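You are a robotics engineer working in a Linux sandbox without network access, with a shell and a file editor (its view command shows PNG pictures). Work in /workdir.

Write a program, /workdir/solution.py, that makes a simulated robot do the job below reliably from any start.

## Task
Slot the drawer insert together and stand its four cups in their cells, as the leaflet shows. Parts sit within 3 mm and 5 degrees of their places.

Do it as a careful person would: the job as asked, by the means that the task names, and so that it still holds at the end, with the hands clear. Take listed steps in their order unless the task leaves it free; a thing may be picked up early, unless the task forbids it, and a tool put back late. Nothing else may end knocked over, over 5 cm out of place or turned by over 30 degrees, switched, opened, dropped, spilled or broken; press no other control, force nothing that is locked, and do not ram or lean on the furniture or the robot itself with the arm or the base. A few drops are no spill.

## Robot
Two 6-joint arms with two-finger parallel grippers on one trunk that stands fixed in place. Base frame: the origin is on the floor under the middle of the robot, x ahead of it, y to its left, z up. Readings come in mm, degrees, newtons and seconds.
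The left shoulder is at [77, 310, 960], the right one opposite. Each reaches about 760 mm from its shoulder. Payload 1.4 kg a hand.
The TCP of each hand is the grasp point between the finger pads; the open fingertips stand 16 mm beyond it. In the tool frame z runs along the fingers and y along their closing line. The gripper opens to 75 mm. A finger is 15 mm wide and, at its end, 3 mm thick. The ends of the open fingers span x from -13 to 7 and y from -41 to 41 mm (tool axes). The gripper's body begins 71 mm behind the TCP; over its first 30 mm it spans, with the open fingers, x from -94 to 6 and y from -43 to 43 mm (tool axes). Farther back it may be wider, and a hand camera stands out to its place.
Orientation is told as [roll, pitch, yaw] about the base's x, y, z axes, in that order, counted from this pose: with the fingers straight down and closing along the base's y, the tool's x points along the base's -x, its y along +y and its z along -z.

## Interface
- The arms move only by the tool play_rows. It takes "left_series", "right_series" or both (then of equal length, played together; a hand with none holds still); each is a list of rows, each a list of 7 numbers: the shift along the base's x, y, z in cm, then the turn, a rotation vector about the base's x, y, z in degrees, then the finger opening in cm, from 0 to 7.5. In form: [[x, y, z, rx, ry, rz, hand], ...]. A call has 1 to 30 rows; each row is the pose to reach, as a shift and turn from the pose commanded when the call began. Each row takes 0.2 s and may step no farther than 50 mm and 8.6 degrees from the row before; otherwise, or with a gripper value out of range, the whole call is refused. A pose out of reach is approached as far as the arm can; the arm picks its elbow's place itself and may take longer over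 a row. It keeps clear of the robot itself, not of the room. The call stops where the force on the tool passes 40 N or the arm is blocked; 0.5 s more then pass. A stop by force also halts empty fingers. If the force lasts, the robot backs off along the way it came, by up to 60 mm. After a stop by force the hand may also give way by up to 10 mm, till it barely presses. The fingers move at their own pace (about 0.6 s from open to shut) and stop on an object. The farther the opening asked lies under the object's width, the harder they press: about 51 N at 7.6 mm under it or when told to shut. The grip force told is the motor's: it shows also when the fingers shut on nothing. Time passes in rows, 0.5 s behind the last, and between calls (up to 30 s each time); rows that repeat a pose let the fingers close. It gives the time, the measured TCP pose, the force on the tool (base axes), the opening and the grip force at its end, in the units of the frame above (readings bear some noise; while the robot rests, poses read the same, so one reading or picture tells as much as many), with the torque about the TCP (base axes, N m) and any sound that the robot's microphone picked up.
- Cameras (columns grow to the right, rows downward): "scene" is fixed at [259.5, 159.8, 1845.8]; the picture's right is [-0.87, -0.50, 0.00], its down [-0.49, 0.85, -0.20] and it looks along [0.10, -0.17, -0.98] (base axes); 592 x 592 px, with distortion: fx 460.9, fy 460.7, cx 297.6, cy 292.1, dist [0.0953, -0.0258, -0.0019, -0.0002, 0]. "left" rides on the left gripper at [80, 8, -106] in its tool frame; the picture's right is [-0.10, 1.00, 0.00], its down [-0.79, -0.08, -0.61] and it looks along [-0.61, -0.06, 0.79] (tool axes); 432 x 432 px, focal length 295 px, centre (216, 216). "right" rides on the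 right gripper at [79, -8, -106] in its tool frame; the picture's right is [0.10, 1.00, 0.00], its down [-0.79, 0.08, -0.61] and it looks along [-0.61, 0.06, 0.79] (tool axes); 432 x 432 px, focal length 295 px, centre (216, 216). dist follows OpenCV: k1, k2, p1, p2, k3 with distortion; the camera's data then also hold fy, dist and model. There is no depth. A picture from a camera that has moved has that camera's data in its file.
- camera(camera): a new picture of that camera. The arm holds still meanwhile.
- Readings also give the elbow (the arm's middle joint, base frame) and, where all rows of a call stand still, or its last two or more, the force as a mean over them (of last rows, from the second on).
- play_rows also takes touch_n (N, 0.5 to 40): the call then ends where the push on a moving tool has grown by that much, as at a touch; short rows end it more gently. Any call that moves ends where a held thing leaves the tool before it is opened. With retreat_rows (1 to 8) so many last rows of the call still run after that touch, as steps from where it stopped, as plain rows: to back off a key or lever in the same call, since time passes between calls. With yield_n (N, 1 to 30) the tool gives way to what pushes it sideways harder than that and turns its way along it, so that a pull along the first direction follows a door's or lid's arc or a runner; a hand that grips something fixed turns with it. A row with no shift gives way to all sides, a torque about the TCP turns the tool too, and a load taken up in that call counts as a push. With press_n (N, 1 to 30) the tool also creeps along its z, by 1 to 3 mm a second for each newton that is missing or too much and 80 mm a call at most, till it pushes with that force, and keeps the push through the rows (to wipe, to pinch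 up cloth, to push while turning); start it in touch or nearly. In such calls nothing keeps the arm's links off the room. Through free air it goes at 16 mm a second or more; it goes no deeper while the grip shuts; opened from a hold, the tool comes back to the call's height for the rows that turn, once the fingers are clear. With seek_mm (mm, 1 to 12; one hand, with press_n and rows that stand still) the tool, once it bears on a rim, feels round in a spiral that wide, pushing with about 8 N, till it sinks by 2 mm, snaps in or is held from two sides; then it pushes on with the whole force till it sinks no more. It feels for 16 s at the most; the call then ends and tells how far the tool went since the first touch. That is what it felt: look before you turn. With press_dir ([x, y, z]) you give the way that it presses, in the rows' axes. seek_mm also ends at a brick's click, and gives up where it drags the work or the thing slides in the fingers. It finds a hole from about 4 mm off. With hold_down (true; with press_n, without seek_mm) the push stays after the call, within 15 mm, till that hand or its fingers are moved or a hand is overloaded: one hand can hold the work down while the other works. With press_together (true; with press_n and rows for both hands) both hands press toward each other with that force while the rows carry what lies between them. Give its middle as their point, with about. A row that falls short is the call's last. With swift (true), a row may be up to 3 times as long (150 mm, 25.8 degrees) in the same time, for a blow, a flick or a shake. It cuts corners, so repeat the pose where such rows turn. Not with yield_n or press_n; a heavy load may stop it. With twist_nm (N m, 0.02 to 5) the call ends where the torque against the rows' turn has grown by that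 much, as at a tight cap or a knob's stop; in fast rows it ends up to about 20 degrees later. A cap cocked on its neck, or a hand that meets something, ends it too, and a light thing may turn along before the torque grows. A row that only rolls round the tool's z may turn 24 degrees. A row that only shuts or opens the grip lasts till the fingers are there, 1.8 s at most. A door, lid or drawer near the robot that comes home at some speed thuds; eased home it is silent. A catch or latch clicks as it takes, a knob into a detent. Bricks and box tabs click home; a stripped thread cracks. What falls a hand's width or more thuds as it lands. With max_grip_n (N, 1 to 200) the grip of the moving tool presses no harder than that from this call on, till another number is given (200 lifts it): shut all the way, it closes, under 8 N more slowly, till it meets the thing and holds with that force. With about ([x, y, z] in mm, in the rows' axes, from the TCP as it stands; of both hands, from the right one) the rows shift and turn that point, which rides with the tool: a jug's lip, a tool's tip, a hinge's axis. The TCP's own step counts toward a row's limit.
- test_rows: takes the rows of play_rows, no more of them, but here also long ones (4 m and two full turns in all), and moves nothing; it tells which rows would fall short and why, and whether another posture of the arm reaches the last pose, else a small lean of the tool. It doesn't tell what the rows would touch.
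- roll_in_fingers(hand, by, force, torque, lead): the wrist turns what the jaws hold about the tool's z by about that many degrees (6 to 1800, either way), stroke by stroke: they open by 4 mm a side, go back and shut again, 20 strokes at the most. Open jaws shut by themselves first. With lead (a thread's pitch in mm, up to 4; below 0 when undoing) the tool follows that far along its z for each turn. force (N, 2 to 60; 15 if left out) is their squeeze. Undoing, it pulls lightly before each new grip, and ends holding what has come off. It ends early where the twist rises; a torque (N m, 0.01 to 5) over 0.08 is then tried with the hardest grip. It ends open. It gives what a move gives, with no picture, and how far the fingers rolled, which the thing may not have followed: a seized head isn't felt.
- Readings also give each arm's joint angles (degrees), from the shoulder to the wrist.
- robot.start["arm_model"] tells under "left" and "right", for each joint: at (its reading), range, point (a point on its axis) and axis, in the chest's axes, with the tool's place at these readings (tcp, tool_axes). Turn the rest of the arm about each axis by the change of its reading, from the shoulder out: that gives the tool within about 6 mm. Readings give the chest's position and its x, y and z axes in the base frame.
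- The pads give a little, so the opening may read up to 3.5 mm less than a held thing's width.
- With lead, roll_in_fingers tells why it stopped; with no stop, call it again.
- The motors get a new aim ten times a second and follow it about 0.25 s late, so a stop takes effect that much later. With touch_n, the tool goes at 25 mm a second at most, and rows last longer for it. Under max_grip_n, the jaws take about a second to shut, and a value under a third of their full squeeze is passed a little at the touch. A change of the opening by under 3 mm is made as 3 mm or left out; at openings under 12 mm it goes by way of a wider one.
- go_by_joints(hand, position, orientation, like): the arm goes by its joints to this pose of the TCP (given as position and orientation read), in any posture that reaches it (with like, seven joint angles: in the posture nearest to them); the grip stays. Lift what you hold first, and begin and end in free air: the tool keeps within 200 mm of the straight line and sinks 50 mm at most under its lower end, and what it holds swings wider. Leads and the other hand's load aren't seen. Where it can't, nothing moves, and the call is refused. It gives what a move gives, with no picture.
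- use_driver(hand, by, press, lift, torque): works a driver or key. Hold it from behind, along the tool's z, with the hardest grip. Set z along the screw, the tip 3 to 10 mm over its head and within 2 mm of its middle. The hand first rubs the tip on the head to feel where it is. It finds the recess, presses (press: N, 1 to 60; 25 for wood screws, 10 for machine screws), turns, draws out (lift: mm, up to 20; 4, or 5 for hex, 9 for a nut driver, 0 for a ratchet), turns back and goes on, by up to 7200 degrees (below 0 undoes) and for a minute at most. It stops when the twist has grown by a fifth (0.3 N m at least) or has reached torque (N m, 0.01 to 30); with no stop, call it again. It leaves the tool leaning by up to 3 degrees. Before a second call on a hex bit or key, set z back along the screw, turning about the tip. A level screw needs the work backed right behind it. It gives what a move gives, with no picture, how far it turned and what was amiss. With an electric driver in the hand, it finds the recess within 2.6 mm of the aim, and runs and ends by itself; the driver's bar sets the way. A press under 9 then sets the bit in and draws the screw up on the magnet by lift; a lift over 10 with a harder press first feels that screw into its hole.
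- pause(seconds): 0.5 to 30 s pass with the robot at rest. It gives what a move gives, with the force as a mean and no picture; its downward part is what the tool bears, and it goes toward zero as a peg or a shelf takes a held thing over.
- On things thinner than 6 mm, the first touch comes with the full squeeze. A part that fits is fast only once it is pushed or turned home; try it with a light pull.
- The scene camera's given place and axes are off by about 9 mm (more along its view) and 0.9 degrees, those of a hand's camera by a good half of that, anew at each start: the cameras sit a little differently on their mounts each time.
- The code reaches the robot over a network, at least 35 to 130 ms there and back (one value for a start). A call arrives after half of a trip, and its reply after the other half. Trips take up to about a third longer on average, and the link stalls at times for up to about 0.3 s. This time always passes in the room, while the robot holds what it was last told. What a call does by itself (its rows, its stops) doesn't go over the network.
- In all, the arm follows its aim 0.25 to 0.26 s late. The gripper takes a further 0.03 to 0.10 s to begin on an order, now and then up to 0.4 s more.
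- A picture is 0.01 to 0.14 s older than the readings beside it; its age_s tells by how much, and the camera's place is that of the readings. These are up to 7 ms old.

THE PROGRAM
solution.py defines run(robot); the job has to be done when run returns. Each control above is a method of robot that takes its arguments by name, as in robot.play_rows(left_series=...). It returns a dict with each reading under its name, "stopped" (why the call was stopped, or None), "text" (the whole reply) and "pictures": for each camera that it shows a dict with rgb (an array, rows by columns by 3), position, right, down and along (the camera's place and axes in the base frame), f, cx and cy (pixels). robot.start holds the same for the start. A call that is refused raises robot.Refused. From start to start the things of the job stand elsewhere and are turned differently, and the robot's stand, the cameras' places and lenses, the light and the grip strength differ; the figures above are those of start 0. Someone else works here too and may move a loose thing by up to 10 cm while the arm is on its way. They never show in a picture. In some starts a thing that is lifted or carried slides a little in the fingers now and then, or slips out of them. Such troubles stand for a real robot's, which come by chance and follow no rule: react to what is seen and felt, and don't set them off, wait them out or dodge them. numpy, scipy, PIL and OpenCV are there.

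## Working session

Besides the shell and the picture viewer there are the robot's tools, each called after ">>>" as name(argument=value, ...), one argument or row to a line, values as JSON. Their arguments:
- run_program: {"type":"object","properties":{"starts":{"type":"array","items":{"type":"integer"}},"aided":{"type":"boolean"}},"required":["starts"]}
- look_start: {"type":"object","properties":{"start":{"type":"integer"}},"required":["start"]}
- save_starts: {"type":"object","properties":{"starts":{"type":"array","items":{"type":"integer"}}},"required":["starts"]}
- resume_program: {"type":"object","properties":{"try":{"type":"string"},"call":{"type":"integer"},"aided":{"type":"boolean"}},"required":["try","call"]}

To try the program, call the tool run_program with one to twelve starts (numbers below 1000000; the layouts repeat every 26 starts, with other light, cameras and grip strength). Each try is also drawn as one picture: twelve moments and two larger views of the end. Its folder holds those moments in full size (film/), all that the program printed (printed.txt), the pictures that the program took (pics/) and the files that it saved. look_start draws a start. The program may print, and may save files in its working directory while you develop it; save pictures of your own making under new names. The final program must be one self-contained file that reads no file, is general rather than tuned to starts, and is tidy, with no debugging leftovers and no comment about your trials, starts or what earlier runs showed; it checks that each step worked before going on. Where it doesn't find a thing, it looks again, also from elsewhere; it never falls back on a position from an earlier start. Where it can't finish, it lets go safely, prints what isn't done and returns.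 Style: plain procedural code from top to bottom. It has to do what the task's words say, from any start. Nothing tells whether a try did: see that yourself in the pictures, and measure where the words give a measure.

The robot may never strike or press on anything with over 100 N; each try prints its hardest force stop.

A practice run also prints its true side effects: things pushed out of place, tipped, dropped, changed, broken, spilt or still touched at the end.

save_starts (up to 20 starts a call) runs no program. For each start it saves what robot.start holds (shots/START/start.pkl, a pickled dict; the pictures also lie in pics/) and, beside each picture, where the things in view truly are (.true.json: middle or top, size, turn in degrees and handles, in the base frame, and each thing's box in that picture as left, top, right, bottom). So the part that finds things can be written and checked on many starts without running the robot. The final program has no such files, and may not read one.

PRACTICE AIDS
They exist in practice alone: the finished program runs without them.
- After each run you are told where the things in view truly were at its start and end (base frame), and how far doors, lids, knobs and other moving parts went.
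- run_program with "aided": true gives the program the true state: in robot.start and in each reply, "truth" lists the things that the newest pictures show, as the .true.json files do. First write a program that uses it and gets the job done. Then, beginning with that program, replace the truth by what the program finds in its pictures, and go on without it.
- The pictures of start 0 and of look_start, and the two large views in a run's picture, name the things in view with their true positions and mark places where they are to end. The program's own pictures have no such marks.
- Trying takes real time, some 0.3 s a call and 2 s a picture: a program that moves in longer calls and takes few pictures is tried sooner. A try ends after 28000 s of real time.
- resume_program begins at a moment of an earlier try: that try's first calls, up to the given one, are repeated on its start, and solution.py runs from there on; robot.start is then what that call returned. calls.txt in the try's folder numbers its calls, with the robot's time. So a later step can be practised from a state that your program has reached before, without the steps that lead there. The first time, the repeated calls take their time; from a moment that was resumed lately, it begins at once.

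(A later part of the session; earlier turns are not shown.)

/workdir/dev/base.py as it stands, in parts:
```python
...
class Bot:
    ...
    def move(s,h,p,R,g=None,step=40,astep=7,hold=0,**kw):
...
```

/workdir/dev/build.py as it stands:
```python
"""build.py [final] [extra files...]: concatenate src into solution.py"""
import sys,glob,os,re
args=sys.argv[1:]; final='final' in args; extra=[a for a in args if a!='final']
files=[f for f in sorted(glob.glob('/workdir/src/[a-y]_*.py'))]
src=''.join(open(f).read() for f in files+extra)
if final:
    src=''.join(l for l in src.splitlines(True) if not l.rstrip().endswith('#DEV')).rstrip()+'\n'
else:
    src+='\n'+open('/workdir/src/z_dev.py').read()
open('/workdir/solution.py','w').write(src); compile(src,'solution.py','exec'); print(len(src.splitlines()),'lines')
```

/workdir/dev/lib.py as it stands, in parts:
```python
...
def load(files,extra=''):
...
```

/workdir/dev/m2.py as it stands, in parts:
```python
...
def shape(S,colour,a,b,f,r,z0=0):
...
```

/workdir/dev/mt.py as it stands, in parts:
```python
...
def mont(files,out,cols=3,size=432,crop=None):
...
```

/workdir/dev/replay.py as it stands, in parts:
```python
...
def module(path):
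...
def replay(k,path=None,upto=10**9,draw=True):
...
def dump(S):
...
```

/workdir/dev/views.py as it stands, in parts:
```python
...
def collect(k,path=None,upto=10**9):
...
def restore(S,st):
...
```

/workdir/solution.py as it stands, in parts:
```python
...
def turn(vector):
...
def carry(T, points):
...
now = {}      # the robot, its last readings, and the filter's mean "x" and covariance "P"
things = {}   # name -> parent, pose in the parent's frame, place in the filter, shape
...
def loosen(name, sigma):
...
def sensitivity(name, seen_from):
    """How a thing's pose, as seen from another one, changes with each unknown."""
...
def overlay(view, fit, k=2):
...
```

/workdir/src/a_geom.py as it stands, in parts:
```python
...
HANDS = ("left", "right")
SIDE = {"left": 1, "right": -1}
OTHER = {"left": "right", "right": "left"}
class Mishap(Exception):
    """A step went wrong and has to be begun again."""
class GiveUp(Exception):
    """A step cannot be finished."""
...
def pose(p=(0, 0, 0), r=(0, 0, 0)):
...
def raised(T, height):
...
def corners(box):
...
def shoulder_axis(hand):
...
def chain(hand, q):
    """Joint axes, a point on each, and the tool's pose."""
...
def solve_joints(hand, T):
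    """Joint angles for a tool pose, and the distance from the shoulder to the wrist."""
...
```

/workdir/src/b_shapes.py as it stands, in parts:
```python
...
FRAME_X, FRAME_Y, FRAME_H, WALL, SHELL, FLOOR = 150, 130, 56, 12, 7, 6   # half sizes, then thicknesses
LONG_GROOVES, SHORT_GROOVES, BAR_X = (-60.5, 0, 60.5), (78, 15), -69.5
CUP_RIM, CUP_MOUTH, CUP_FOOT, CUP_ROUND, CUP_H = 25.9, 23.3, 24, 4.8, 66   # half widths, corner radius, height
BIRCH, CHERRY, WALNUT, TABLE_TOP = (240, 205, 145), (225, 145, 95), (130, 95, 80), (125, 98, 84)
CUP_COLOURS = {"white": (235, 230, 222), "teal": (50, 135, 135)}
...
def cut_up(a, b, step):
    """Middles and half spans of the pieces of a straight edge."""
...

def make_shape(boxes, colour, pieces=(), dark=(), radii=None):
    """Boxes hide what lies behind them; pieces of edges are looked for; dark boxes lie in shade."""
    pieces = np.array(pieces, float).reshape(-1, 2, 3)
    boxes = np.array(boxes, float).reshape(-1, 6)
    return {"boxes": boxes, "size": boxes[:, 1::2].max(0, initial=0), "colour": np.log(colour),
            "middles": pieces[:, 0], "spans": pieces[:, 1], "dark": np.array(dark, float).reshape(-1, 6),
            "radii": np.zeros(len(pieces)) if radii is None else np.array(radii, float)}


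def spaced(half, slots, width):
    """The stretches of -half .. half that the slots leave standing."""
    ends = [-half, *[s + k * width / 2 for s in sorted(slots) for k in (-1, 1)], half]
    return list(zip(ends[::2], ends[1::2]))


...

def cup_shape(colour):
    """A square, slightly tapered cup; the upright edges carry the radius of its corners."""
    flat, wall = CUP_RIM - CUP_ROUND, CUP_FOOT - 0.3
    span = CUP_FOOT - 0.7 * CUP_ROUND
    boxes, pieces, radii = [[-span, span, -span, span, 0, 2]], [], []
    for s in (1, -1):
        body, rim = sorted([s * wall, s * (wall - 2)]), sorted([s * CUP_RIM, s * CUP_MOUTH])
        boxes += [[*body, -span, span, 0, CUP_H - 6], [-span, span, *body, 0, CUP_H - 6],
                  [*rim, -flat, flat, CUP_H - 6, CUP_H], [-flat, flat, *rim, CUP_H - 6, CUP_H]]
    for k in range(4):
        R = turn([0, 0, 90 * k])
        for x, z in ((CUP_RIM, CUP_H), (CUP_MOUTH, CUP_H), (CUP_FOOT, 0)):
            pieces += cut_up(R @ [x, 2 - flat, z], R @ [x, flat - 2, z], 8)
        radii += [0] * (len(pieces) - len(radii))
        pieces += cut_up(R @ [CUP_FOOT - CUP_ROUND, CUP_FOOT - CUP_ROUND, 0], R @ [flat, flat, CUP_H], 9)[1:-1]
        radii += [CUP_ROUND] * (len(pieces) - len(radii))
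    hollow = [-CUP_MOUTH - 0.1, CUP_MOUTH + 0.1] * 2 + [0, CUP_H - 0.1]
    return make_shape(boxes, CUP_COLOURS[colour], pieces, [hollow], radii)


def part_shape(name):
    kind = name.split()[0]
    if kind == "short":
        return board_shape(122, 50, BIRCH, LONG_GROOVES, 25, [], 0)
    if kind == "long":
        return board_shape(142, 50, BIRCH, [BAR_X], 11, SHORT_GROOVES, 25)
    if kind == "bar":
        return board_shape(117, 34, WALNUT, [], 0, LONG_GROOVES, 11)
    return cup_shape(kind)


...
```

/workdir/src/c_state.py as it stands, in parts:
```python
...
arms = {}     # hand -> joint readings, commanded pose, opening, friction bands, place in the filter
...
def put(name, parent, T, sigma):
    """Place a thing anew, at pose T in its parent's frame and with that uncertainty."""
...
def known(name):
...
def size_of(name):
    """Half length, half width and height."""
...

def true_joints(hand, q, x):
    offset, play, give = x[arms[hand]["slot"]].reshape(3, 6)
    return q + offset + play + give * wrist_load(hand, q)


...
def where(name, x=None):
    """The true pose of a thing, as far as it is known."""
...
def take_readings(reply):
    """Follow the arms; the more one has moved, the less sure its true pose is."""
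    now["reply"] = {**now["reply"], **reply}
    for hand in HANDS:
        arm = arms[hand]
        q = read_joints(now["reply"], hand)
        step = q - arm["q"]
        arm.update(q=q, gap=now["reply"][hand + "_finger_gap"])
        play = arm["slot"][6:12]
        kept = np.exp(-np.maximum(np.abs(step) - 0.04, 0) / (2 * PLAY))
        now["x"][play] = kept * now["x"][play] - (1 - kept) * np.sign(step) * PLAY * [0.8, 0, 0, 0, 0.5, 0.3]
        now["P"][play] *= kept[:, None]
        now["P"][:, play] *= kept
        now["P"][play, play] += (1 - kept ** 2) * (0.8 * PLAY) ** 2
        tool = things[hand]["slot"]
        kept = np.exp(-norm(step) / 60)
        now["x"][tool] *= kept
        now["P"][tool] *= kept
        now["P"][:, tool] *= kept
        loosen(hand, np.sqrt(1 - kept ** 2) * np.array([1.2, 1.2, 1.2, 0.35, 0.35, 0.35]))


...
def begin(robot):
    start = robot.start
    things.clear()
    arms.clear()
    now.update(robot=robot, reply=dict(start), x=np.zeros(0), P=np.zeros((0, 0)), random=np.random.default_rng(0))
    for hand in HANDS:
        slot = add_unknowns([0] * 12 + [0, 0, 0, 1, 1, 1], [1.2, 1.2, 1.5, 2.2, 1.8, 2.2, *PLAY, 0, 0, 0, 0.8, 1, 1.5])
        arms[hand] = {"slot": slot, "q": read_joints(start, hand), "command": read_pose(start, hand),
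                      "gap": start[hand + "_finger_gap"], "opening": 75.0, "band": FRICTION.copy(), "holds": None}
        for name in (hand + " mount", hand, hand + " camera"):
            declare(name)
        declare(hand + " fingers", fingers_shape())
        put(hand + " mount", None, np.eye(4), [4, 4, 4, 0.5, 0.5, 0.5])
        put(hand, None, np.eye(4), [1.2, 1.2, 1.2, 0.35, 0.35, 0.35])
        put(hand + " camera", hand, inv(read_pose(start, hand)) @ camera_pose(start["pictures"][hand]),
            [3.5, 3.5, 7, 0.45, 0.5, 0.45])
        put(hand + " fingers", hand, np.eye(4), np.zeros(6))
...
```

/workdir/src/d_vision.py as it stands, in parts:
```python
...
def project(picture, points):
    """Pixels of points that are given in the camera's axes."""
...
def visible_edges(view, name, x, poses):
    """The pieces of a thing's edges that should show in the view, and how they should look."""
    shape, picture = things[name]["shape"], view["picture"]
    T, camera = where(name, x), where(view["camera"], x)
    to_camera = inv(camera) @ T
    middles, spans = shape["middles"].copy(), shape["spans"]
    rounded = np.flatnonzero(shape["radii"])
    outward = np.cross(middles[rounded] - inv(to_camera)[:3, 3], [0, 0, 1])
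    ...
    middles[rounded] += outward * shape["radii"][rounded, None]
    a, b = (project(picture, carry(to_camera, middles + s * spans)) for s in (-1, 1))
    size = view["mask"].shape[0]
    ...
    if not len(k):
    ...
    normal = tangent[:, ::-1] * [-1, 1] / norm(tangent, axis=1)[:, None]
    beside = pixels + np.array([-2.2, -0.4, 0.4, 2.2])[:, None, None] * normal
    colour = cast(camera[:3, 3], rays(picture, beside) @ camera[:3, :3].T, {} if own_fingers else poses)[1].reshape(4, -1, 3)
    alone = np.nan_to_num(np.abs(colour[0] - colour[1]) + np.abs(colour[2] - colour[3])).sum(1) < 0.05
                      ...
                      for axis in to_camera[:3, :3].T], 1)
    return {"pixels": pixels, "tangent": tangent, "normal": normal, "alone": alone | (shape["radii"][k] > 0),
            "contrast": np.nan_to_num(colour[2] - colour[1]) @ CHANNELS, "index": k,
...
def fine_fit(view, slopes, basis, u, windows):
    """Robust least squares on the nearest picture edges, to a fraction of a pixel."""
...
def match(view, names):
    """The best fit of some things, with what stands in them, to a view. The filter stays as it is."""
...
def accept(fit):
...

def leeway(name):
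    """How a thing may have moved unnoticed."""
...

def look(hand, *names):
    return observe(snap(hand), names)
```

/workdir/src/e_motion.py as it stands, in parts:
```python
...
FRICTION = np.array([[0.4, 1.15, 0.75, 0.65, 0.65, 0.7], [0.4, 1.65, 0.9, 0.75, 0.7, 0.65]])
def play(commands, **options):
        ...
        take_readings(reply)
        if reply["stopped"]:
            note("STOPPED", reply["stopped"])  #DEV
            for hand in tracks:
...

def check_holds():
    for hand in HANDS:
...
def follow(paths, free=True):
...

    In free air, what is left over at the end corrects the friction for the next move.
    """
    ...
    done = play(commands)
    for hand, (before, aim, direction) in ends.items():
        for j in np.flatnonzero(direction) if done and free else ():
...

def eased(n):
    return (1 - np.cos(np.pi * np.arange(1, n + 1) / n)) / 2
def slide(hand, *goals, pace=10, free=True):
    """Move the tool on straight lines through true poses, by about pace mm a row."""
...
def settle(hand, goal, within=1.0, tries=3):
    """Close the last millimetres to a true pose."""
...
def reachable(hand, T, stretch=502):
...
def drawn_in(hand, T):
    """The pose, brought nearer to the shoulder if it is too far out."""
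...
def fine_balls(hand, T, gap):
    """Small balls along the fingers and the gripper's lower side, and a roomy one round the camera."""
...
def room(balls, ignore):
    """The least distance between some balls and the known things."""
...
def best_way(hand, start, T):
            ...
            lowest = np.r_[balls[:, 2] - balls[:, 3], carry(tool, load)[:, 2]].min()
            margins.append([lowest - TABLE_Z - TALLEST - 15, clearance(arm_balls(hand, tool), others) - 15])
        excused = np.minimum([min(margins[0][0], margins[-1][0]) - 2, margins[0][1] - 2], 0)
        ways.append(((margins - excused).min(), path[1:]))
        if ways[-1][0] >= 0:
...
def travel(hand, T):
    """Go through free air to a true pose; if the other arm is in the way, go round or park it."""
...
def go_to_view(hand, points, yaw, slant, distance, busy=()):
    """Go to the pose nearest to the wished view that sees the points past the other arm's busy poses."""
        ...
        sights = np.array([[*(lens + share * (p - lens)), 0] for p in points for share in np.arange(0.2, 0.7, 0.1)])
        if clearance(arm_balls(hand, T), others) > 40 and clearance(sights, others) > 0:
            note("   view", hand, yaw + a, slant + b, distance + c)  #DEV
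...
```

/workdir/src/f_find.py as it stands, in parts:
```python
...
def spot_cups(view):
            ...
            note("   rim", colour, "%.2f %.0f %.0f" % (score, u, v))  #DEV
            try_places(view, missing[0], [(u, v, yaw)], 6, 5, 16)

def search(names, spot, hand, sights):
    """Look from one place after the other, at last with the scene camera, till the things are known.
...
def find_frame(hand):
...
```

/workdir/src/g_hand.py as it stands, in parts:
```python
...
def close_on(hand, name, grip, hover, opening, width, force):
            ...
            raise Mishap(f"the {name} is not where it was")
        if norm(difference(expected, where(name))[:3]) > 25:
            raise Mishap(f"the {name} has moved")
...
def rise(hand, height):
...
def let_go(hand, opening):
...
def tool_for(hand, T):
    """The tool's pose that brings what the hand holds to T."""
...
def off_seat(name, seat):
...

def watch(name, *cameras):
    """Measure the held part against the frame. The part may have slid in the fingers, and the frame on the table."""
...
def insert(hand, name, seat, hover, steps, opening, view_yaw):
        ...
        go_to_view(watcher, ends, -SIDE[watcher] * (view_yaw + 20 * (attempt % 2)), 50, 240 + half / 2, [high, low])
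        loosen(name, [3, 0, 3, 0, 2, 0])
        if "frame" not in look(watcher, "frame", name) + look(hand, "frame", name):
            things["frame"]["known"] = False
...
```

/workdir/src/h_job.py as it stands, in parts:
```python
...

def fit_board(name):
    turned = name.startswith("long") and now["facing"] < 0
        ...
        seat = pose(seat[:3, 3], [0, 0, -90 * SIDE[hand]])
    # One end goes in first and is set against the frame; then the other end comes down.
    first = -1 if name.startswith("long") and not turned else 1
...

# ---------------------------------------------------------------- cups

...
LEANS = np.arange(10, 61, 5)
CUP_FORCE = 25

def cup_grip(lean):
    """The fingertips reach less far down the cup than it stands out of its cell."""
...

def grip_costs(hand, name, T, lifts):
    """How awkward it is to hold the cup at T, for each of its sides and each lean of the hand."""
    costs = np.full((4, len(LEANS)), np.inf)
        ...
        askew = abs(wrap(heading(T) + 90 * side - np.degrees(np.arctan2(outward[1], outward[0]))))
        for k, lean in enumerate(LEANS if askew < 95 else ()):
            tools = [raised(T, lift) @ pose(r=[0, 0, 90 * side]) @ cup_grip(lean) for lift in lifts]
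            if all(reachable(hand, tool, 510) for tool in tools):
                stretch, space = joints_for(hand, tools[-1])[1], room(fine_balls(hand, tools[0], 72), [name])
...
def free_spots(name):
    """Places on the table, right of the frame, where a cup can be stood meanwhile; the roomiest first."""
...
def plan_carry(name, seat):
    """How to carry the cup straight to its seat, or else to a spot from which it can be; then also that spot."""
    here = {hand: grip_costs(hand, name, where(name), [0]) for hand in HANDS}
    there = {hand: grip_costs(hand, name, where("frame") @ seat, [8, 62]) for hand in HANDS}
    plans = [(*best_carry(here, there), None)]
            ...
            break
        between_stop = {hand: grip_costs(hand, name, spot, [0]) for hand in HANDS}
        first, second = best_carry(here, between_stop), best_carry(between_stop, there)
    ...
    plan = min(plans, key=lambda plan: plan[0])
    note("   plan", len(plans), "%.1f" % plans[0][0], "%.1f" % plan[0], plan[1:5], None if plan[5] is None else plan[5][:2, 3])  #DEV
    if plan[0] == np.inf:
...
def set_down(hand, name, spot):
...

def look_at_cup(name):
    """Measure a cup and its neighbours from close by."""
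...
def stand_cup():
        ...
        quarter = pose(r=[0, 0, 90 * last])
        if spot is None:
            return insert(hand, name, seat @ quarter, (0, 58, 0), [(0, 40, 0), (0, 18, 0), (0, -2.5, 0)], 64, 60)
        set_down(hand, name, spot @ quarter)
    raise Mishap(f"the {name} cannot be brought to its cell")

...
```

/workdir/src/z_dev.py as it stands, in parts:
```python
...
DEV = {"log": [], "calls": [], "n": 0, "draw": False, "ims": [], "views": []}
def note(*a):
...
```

View /workdir/pics/m.png

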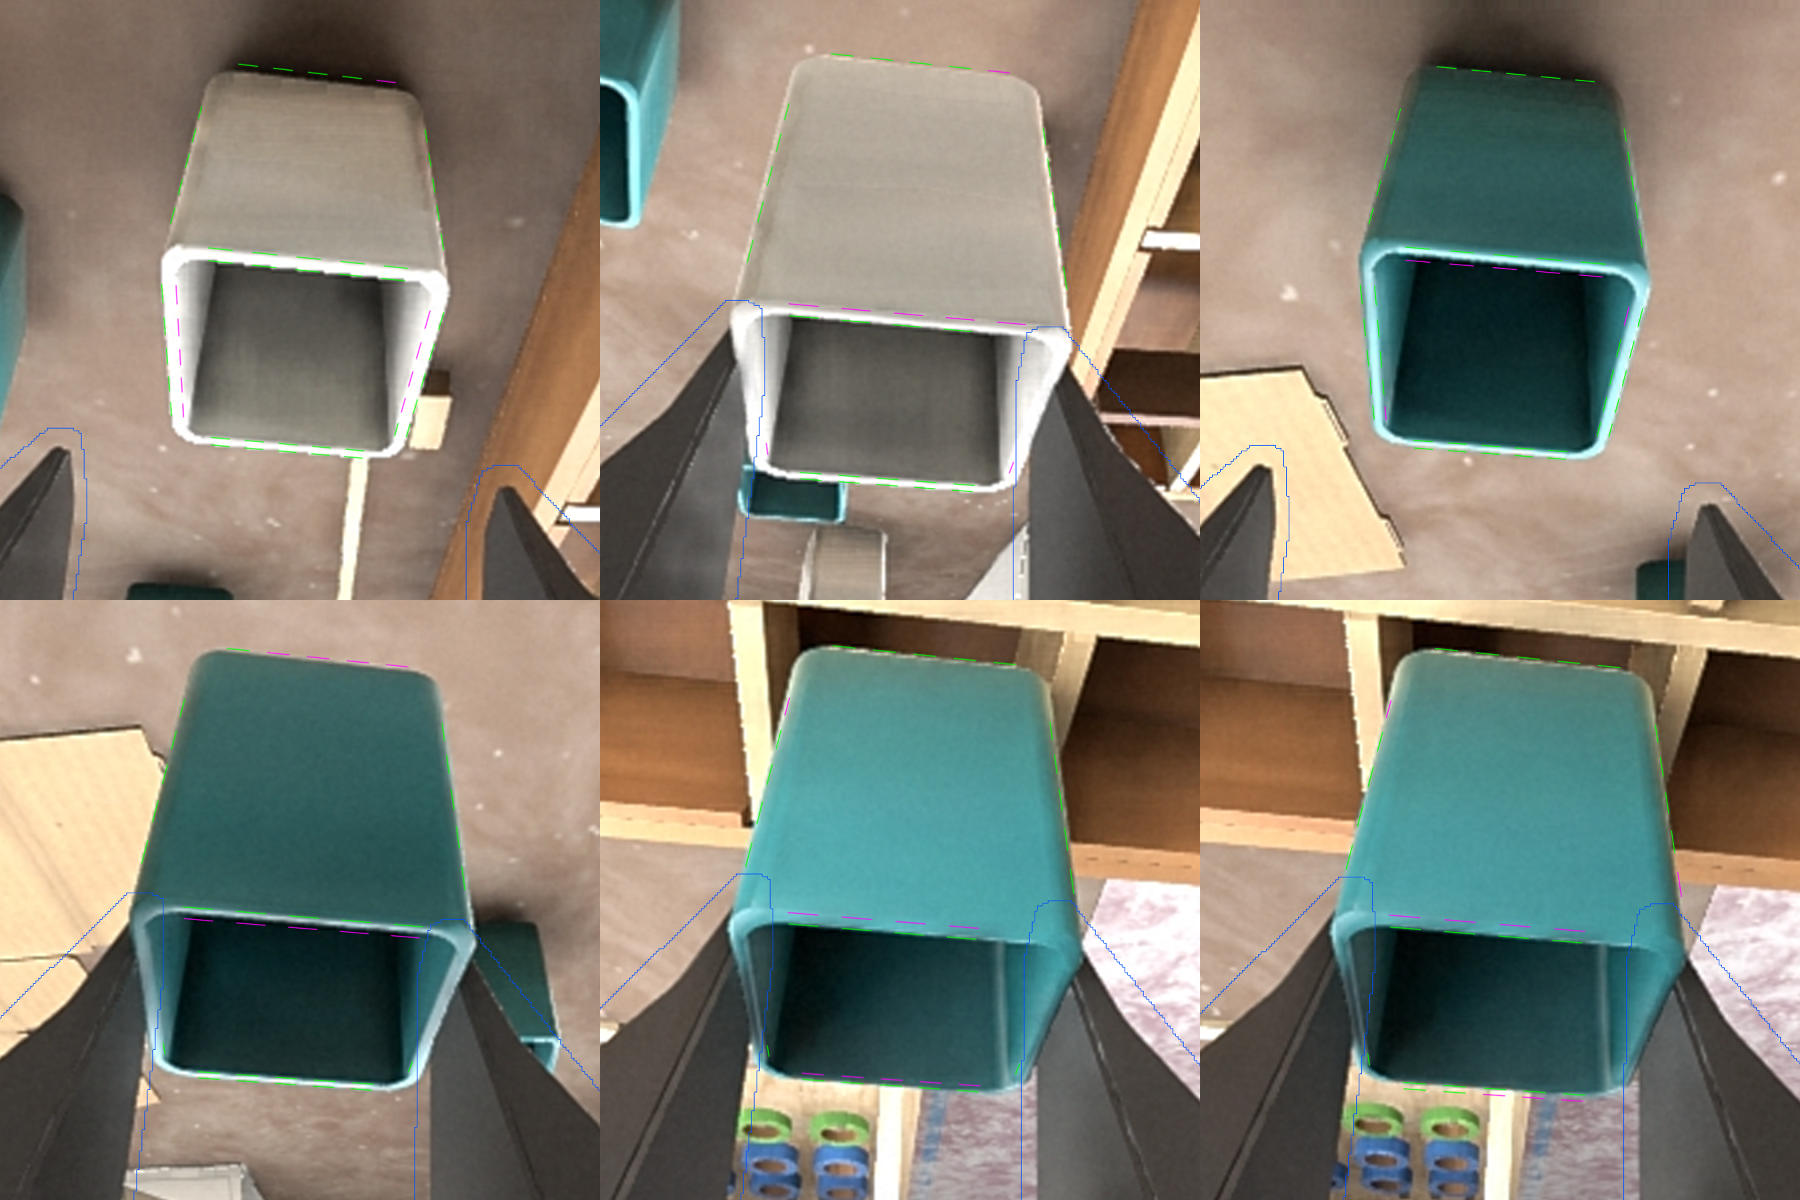

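```bash
cd /workdir && python3 - <<'E'
p='src/b_shapes.py'; s=open(p).read()
s=s.replace("CUP_RIM, CUP_MOUTH, CUP_FOOT, CUP_ROUND, CUP_H = 25.9, 23.3, 24, 4.8, 66   # half widths, corner radius, height\n",
"CUP_RIM, CUP_FOOT, CUP_H = 25.9, 24, 66   # half widths and height\nRIM_ROUND, FOOT_ROUND, CUP_ROUND = 1.1, 2, 4.8\n")
a=s.index("def make_shape"); b=s.index("def spaced")
s=s[:a]+'''def make_shape(boxes, colour, pieces=(), dark=(), bulges=None):
    """Boxes hide what lies behind them; pieces of edges are looked for; dark boxes lie in shade.

    A rounded edge is given by its axis and its bulge, which leads from there to the middle of its surface.
    """
    pieces = np.array(pieces, float).reshape(-1, 2, 3)
    boxes = np.array(boxes, float).reshape(-1, 6)
    return {"boxes": boxes, "size": boxes[:, 1::2].max(0, initial=0), "colour": np.log(colour),
            "middles": pieces[:, 0], "spans": pieces[:, 1], "dark": np.array(dark, float).reshape(-1, 6),
            "bulges": np.zeros((len(pieces), 3)) if bulges is None else np.array(bulges, float)}


'''+s[b:]
a=s.index("def cup_shape"); b=s.index("def part_shape")
s=s[:a]+'''def cup_shape(colour):
    """A square, slightly tapered cup, all of whose edges are rounded."""
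    flat, foot, wall, mouth = CUP_RIM - CUP_ROUND, CUP_FOOT - CUP_ROUND, CUP_FOOT - 0.3, CUP_RIM - 2 * RIM_ROUND
    span, top = CUP_FOOT - 0.6 * CUP_ROUND, CUP_H - RIM_ROUND
    boxes, pieces, bulges = [[-span, span, -span, span, 0, 2]], [], []
    for s in (1, -1):
        body, rim = sorted([s * wall, s * (wall - 1)]), sorted([s * CUP_RIM, s * mouth])
        boxes += [[*body, -span, span, FOOT_ROUND, top - 5], [-span, span, *body, FOOT_ROUND, top - 5],
                  [*rim, -flat, flat, top - 5, top - 0.1], [-flat, flat, *rim, top - 5, top - 0.1]]
    rim = cut_up([CUP_RIM - RIM_ROUND, -flat, top], [CUP_RIM - RIM_ROUND, flat, top], 7)
    edges = [(rim, [1, 0, 1], RIM_ROUND), (rim, [-1, 0, 1], RIM_ROUND),
             (cut_up([CUP_FOOT - FOOT_ROUND, -foot, FOOT_ROUND], [CUP_FOOT - FOOT_ROUND, foot, FOOT_ROUND], 8), [1, 0, -1], FOOT_ROUND),
             (cut_up([foot, foot, 0], [flat, flat, CUP_H], 8)[1:-1], [1, 1, 0], CUP_ROUND)]
    for R in (turn([0, 0, yaw]) for yaw in (0, 90, 180, 270)):
        for line, way, radius in edges:
            pieces += [(R @ middle, R @ half) for middle, half in line]
            bulges += [R @ way * radius / norm(way)] * len(line)
    return make_shape(boxes, CUP_COLOURS[colour], pieces, [[-mouth - 0.1, mouth + 0.1] * 2 + [0, top]], bulges)


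'''+s[b:]
open(p,'w').write(s)
p='src/d_vision.py'; s=open(p).read()
a=s.index('''    rounded = np.flatnonzero(shape["radii"])'''); b=s.index("    a, b = (project(picture, carry(to_camera, middles + s * spans))")
s=s[:a]+'''    outward = np.cross(middles - inv(to_camera)[:3, 3], spans)
    outward /= norm(outward, axis=1)[:, None]
    bulge, radii = (outward * shape["bulges"]).sum(1), norm(shape["bulges"], axis=1)
    usable = np.abs(bulge) >= 0.707 * radii
    middles += outward * (np.sign(bulge) * radii)[:, None]
'''+s[b:]
s=s.replace('''    beside = pixels + np.array([-2.2, -0.4, 0.4, 2.2])[:, None, None] * normal
''','''    inward = ((project(picture, carry(to_camera, shape["middles"][k])) - pixels) * normal).sum(1)
    beside = pixels + np.array([side + (side * inward > 0) * inward for side in (-2.2, -0.4, 0.4, 2.2)])[..., None] * normal
''').replace('alone | (shape["radii"][k] > 0)','alone | (radii[k] > 0)')
open(p,'w').write(s)
E
python3 dev/build.py && cd dev && cat > m3.py <<'E'
import views,mt,cv2,numpy as np,copy,replay,pickle,os
from numpy.linalg import norm
if not os.path.exists('/tmp/cupviews.pkl'):
    S,V,R=views.collect('10_37',None,420); pickle.dump([v for v in V if v['call']>=343],open('/tmp/cupviews.pkl','wb'))
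V=pickle.load(open('/tmp/cupviews.pkl','rb')); S=replay.module('/workdir/solution.py'); D=[]
for v in V:
    views.restore(S,v['after']); name='white cup 1' if v['call']<382 else 'teal cup 1'
    for t in S.things.values():
        if t['shape']: t['shape']['bulges']=np.zeros((len(t['shape']['middles']),3))
    S.things[name]['shape']=S.part_shape(name)
    held=S.things[name]['parent']=='right'; S.loosen(name,[3,.3,3,.3,4,.5] if held else [2,2,0,0,0,2])
    f=S.match(v['view'],[name])
    if f and f['count']>12: D.append((v,copy.deepcopy(({k:x for k,x in S.now.items() if k!='robot'},S.things,S.arms)),f,name))
print(len(D))
def score(p,ims=None):
    S.CUP_RIM,S.CUP_FOOT,S.CUP_H,S.RIM_ROUND,S.FOOT_ROUND,S.CUP_ROUND=p; tot=[]
    for v,st,f,name in D:
        views.restore(S,st); S.things[name]['shape']=S.part_shape(name); H=S.sensitivity(name,v['view']['camera'])
        g=S.fine_fit(v['view'],{name:H@f['basis']},f['basis'],f['u'],(4,3,2,1.5)); tot.append(g['share']*40-.5*g['u']@g['u'])
        if ims is not None: ims[v['call']]=cv2.getRectSubPix(S.overlay(v['view'],g,4),(900,900),tuple(map(float,g['edges']['pixels'].mean(0)*4))); print(v['call'],v['view']['camera'][0],round(g['share'],2),end=' | ')
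    return np.mean(tot)
p=[25.9,24,66,1.1,2,4.8]
for it in range(3):
  for j,st in enumerate((.25,.4,.3,.25,.7,.7)):
    c=[(score([x+d*st*(i==j) for i,x in enumerate(p)]),d) for d in(-2,-1,0,1,2)]; p[j]+=max(c)[1]*st
  print(np.round(p,2),round(max(c)[0],1))
ims={};score(p,ims); mt.mont([ims[i] for i in(347,356,387,397,412,416)if i in ims],'/workdir/pics/m.png',3,500)
E
python3 m3.py
```

```text
1543 lines
24
[25.9  24.4  66.3   1.35  2.    4.8 ] 33.2
[25.9  24.4  66.3   1.35  2.    4.8 ] 33.2
[25.9  24.4  66.3   1.35  2.    4.8 ] 33.2
343 r 0.85 | 345 r 0.84 | 347 r 0.86 | 356 r 0.86 | 360 l 0.66 | 361 r 0.89 | 365 l 0.78 | 366 r 0.83 | 370 l 0.77 | 371 r 0.84 | 373 l 0.81 | 381 l 0.93 | 383 r 0.74 | 385 r 0.76 | 387 r 0.73 | 397 r 0.95 | 401 l 0.91 | 402 r 0.91 | 406 l 0.85 | 407 r 0.91 | 411 l 0.82 | 412 r 0.93 | 416 l 0.77 | 417 r 0.91 | 
```

View /workdir/pics/m.png

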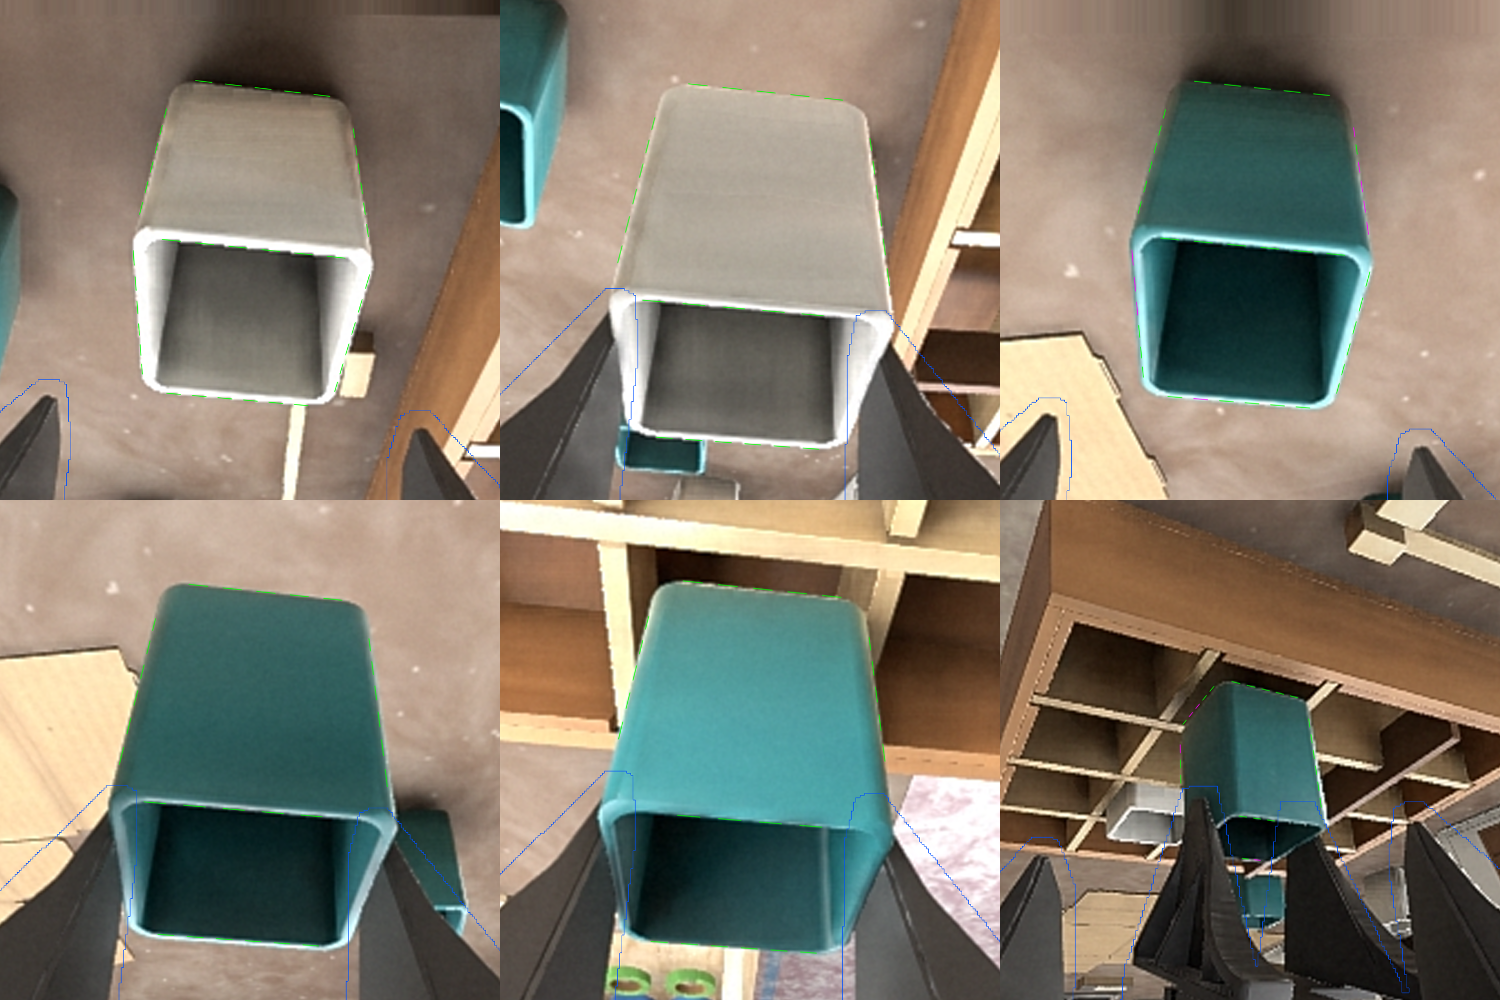

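```bash
cd /workdir && python3 - <<'E'
def sub(p,*pairs):
    s=open(p).read()
    for a,b in pairs:
        assert a in s,(p,a); s=s.replace(a,b)
    open(p,'w').write(s)
def cut(p,a,b,new):
    s=open(p).read(); i=s.index(a); j=s.index(b,i) if b else len(s); open(p,'w').write(s[:i]+new+s[j:])
open('dev/ed.py','w').write('''def sub(p,*pairs):
    p='/workdir/src/'+p; s=open(p).read()
    for a,b in pairs:
        assert a in s,(p,a); s=s.replace(a,b)
    open(p,'w').write(s)
def cut(p,a,b,new):
    p='/workdir/src/'+p; s=open(p).read(); i=s.index(a); j=s.index(b,i) if b else len(s); open(p,'w').write(s[:i]+new+s[j:])
''')
sub('src/b_shapes.py',("25.9, 24, 66 ","25.9, 24.4, 66 "),("= 1.1, 2, 4.8","= 1.35, 2, 4.8"))
sub('src/c_state.py',('"holds": None}','"holds": None,\n                      "adrift": False}'),
 ("offset, play, give = ","offset, slack, give = "),("q + offset + play + give","q + offset + slack + give"),
 ("play = arm[","slack = arm["),("[play]","[slack]"),("[:, play]","[:, slack]"),("[play, play]","[slack, slack]"),
 ('''def true_joints(''','''def allow_slide(name, shift, angle, guess=0):
    """A held part may have shifted between the pads and swung about them, by about the guessed angle."""
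    thing = things[name]
    pads = (inv(where(name)) @ where(thing["parent"]))[:3, 3]
    swing = np.r_[np.radians(np.cross(pads, [0, 1, 0])), 0, 1, 0]
    now["x"][thing["slot"]] += guess * swing
    now["P"][np.ix_(thing["slot"], thing["slot"])] += np.outer(swing, swing) * angle ** 2
    loosen(name, [shift, 0.05, shift, 0.1, 0, 0.1])


def true_joints('''))
cut('src/d_vision.py','def leeway(','def look(','''def fit_further(view, names, fit):
    """Fit again, allowing that the missed things have moved. If that finds them, the filter allows it too."""
    x, P = now["x"], now["P"]
    best = fit["score"] + 4, fit, x, P
    held = [name for name in fit["missed"] if things[name]["parent"] in HANDS]
    for guess in (0, 13, -13, 26, -26) if held else (0,):
        now.update(x=x.copy(), P=P.copy())
        for name in fit["missed"]:
            if name in held:
                allow_slide(name, 6, 6, guess)
            else:
                loosen(name, [3, 2, 6, 2, 2, 1] if things[name]["parent"] else [20, 20, 0, 0, 0, 7])
        second = match(view, names)
        if second and second["score"] > best[0] and set(second["seen"]) & set(fit["missed"]):
            best = second["score"], second, now["x"], now["P"]
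    note("  MISSED", fit["missed"], "->", best[1]["missed"])  #DEV
    now.update(x=best[2], P=best[3])
    return best[1]


def observe(view, names):
    """Fit things to a view and tell the filter. Gives those that were seen."""
    names = [name for name in names if known(name)]
    fit = match(view, names) if names else None
    if fit and fit["missed"]:
        fit = fit_further(view, names, fit)
    if fit and fit["missed"]:
        names = [name for name in names if name not in fit["missed"]]
        fit = match(view, names) if names else None
    if not fit or not fit["seen"]:
        return []
    accept(fit)
    return fit["seen"]


''')
cut('src/e_motion.py','        if reply["stopped"]:\n            note','def check_holds','''        cut_short = reply["stopped"] or "out of reach" in reply["text"]
        for hand in tracks if cut_short else ():
            note("STOPPED", reply["stopped"], [l for l in reply["text"].split("\\n") if "reach" in l])  #DEV
            arm = arms[hand]
            lead = np.clip(solve_joints(hand, arm["command"])[0] - arm["q"], -arm["band"][1], arm["band"][0])
            arm.update(command=chain(hand, arm["q"] + lead * (not reply["stopped"]))[2], adrift=True)
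        check_holds()
        if cut_short:
            return False
    return True


''')
cut('src/e_motion.py','    for hand, (before, aim, direction) in ends.items():','def eased','''    for hand, (before, aim, direction) in ends.items() if done and free else ():
        arm = arms[hand]
        if arm["adrift"]:
            lead = np.where(direction > 0, arm["band"][0], -arm["band"][1])
            arm.update(command=chain(hand, np.where(direction != 0, arm["q"] + lead, aim))[2], adrift=False)
            continue
        for j in np.flatnonzero(direction):
            band, way = arm["band"], int(direction[j] < 0)
            share = 0.3 if abs(arm["q"][j] - before[j]) > 10 else 0.6
            band[way, j] += share * (direction[j] * (aim[j] - arm["q"][j]) - band[way, j])
        arm["band"] = np.clip(arm["band"], 0.3 * FRICTION, 1.7 * FRICTION + 0.2)
    return done


''')
sub('src/e_motion.py',('''others) - 15])
        excused = np.minimum([min(margins[0][0], margins[-1][0]) - 2, margins[0][1] - 2], 0)
''','''others) - 42])
        excused = np.minimum(np.minimum(margins[0], [margins[-1][0], margins[-1][1] if arms[OTHER[hand]]["holds"] else 0]) - 2, 0)
'''),("others) > 40 and","others) > 58 and"),("    In free air, what is left over at the end corrects the friction for the next move.","    In free air, what is left over at the end corrects the friction, or after a stop the command itself."))
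cut('src/g_hand.py','def watch(',None,'''def watch(name, hand):
    """Measure the held part against the frame with both cameras. Either may have slid a little."""
    allow_slide(name, 1, 25 / size_of(name)[0] + 0.6)
    loosen("frame", [0.5, 0.5, 0, 0, 0, 0.15])
    seen = look(OTHER[hand], "frame", name) + look(hand, "frame", name)
    note("   in hand", now["x"][things[name]["slot"]])  #DEV
    return "frame" in seen and name in seen


def too_high(name, T):
    """How much higher than at T, in the frame, some corner of the part's foot is."""
    half, thick, _ = size_of(name)
    return carry(inv(where("frame") @ T) @ where(name), corners([-half, half, -thick, thick, 0, 0]))[:, 2].max()


def lower_in(hand, name, steps):
    """Line the held part up at the first of some poses in the frame and lower it through the others."""
    for attempt in range(5):
        goal = tool_for(hand, where("frame") @ steps[0])
        slide(hand, goal)
        settle(hand, goal, tries=2)
        sure = watch(name, hand)
        miss = off_seat(name, steps[0])
        note("   hover", miss, sure)  #DEV
        if attempt and sure and norm(miss[:3]) < 2.5 and norm(miss[3:]) < 1.5:
            break
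    for T in steps[1:]:
        if not sure or too_high(name, T) > 40:
            return False
        slide(hand, tool_for(hand, where("frame") @ T), pace=4, free=False)
        watch(name, hand)
        note("   step", off_seat(name, T), "high %.1f" % too_high(name, T), "F", np.array(now["reply"][hand + "_ft_force"]))  #DEV
        if too_high(name, T) > 7.5:
            return False
    return True


def is_seated(name, seat):
    miss = off_seat(name, seat)
    return norm(miss[:2]) < 3.5 and too_high(name, seat) < 3.5 and norm(miss[3:]) < 4


def insert(hand, name, seat, steps, opening):
    """Carry the held part over the frame, put it into its seat, let go and check. False if it is still held."""
    watcher = OTHER[hand]
    half, _, height = size_of(name)
    for attempt in range(3):
        find_frame(watcher)
        high, low = (drawn_in(hand, tool_for(hand, raised(where("frame") @ seat, lift))) for lift in (100 - seat[2, 3], 0))
        travel(hand, high)
        ends = carry(where("frame") @ seat, [[-half, 0, height + 5], [half, 0, height + 5]])
        yaw = 20 if abs(seat[1, 0]) > 0.5 else 75
        go_to_view(watcher, ends, -SIDE[watcher] * (yaw + 20 * (attempt % 2)), 50, 240 + half / 2, [high, low])
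        allow_slide(name, 3, 100 / half + 1)
        if "frame" not in look(watcher, "frame", name) + look(hand, "frame", name):
            things["frame"]["known"] = False
        elif lower_in(hand, name, [seat @ step for step in steps]):
            break
        else:
            note("   NOT IN")  #DEV
            rise(hand, max(30, 90 - seat[2, 3] - off_seat(name, seat)[2]))
    else:
        return False
    put(name, "frame", seat, [1, 1, 1.5, 0.7, 0.5, 0.5])
    let_go(hand, opening)
    seen = look(watcher, "frame", name)
    if name not in seen:
        go_to_view(hand, ends, -40 * SIDE[hand], 35, 320)
        seen = look(hand, "frame", name)
    note("   SEAT", name, off_seat(name, seat), name in seen)  #DEV
    if name not in seen or not is_seated(name, seat):
        raise Mishap(f"the {name} did not stay in its place")
    put(name, "frame", seat, np.zeros(6))
    now["done"][name] = seat
    return True


''')
sub('src/g_hand.py',('''        if not sure or too_high(name, T) > 40:
            return False
''',''),('''            break
    for T in steps[1:]:''','''            break
    if not sure or norm(miss[:3]) > 5:
        return False
    for T in steps[1:]:'''))
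cut('src/h_job.py','    # One end goes in first','# ---------------------------------------------------------------- cups','''    steps = board_steps(name, seat, -1 if name.startswith("long") and not turned else 1)
    if not insert(hand, name, seat, steps, 22):
        raise Mishap(f"the {name} does not go into its place")


''')
sub('src/h_job.py',('def fit_board(name):','''def board_steps(name, seat, first):
    """One end goes in first and is set against the frame; then the other end comes down."""
    entry, slope = FRAME_H - seat[2, 3], size_of(name)[0] * np.radians(3)
    steps = [(-1.3, entry + 6 + slope, 3), (-1.3, entry - 7 + slope, 3), (3, entry - 7 + slope, 3), (2, entry - 9, 0)]
    steps += [(0, lift, 0) for lift in (entry / 2 + 3, entry / 2 - 9) if lift < entry - 10] + [(0, -3, 0)]
    return [pose([first * shift, 0, lift], [0, first * tilt, 0]) for shift, lift, tilt in steps]


def fit_board(name):'''),
('    loosen(name, [3, 0, 3, 0, 2, 0])\n','    allow_slide(name, 3, 2)\n'),
("CUP_FORCE = 25","CUP_FORCE = 45"),
('''def grip_costs(hand, name, T, lifts):
    """How awkward it is to hold the cup at T, for each of its sides and each lean of the hand."""''','''def cup_steps(hand, T):
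    """The corner towards the arm dips into the cell at T and is set against its walls; then the cup is righted."""
    side = np.sign(carry(inv(T), shoulder_axis(hand))[1])
    corner = np.array([-CUP_FOOT, side * CUP_FOOT, 0])
    steps = [(3, 57, 7), (3, 45, 7), (-2.5, 45, 7), (-2, 39, 0), (0, 20, 0), (0, -2.5, 0)]
    return [pose(corner + [shift, -side * shift, lift], [-side * tilt, -tilt, 0]) @ pose(-corner) for shift, lift, tilt in steps]


def grip_costs(hand, name, T, in_cell=False):
    """How awkward it is to hold the cup at T, for each of its sides and each lean of the hand."""'''),
('''        for k, lean in enumerate(LEANS if askew < 95 else ()):
            tools = [raised(T, lift) @ pose(r=[0, 0, 90 * side]) @ cup_grip(lean) for lift in lifts]
''','''        cup = T @ pose(r=[0, 0, 90 * side])
        poses = [raised(cup, 8), cup @ cup_steps(hand, cup)[0], raised(cup, 39)] if in_cell else [cup]
        for k, lean in enumerate(LEANS if askew < 95 else ()):
            tools = [place @ cup_grip(lean) for place in poses]
'''),
("where(name), [0])","where(name))"),("@ seat, [8, 62])","@ seat, True)"),("spot, [0])","spot)"),
('''        if spot is None:
            return insert(hand, name, seat @ quarter, (0, 58, 0), [(0, 40, 0), (0, 18, 0), (0, -2.5, 0)], 64, 60)
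        set_down(hand, name, spot @ quarter)
''','''        if spot is not None:
            set_down(hand, name, spot @ quarter)
        elif insert(hand, name, seat @ quarter, cup_steps(hand, where("frame") @ seat @ quarter), 64):
            return
        else:
            set_aside(hand, name)
'''),
('def look_at_cup(','''def set_aside(hand, name):
    """Stand the held cup on the first free spot that the hand reaches."""
    for spot in free_spots(name):
        for side in range(4):
            T = spot @ pose(r=[0, 0, 90 * side])
            if reachable(hand, tool_for(hand, T)) and room(fine_balls(hand, tool_for(hand, T), 72), [name]) > 5:
                return set_down(hand, name, T)
    raise GiveUp(f"there is no room to set the {name} down")


def look_at_cup('''),
("plan[1:5], None","*plan[1:5], None"))
sub('src/f_find.py',("[(u, v, yaw)], 6, 5, 16)","[(u, v, yaw)], 6, 5, 14)"))
E
python3 dev/build.py && python3 dev/lint.py; cat > dev/sm.py <<'E'
"""sm.py run: short summary of each try of a run"""
import sys,glob,re
for d in sorted(glob.glob(f'/workdir/runs/{int(sys.argv[1]):03d}_start*')):
    try: L=open(d+'/log.txt').read().split('\n')
    except OSError: print(d,'no log'); continue
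    seats=[l for l in L if 'SEAT' in l]
    print('##',d.split('_')[-1],'seated',len(seats),L[-2],'|',open(d+'/printed.txt').read().strip()[:150])
    for l in L:
        if re.search('MISHAP|NOT IN|STOPPED|GIVE UP|Error'+('|MISSED' if len(sys.argv)>2 else ''),l): print('   ',l[:170])
E
```

```text
1596 lines
unused ['os']
twice ['run'] longest line 185
```

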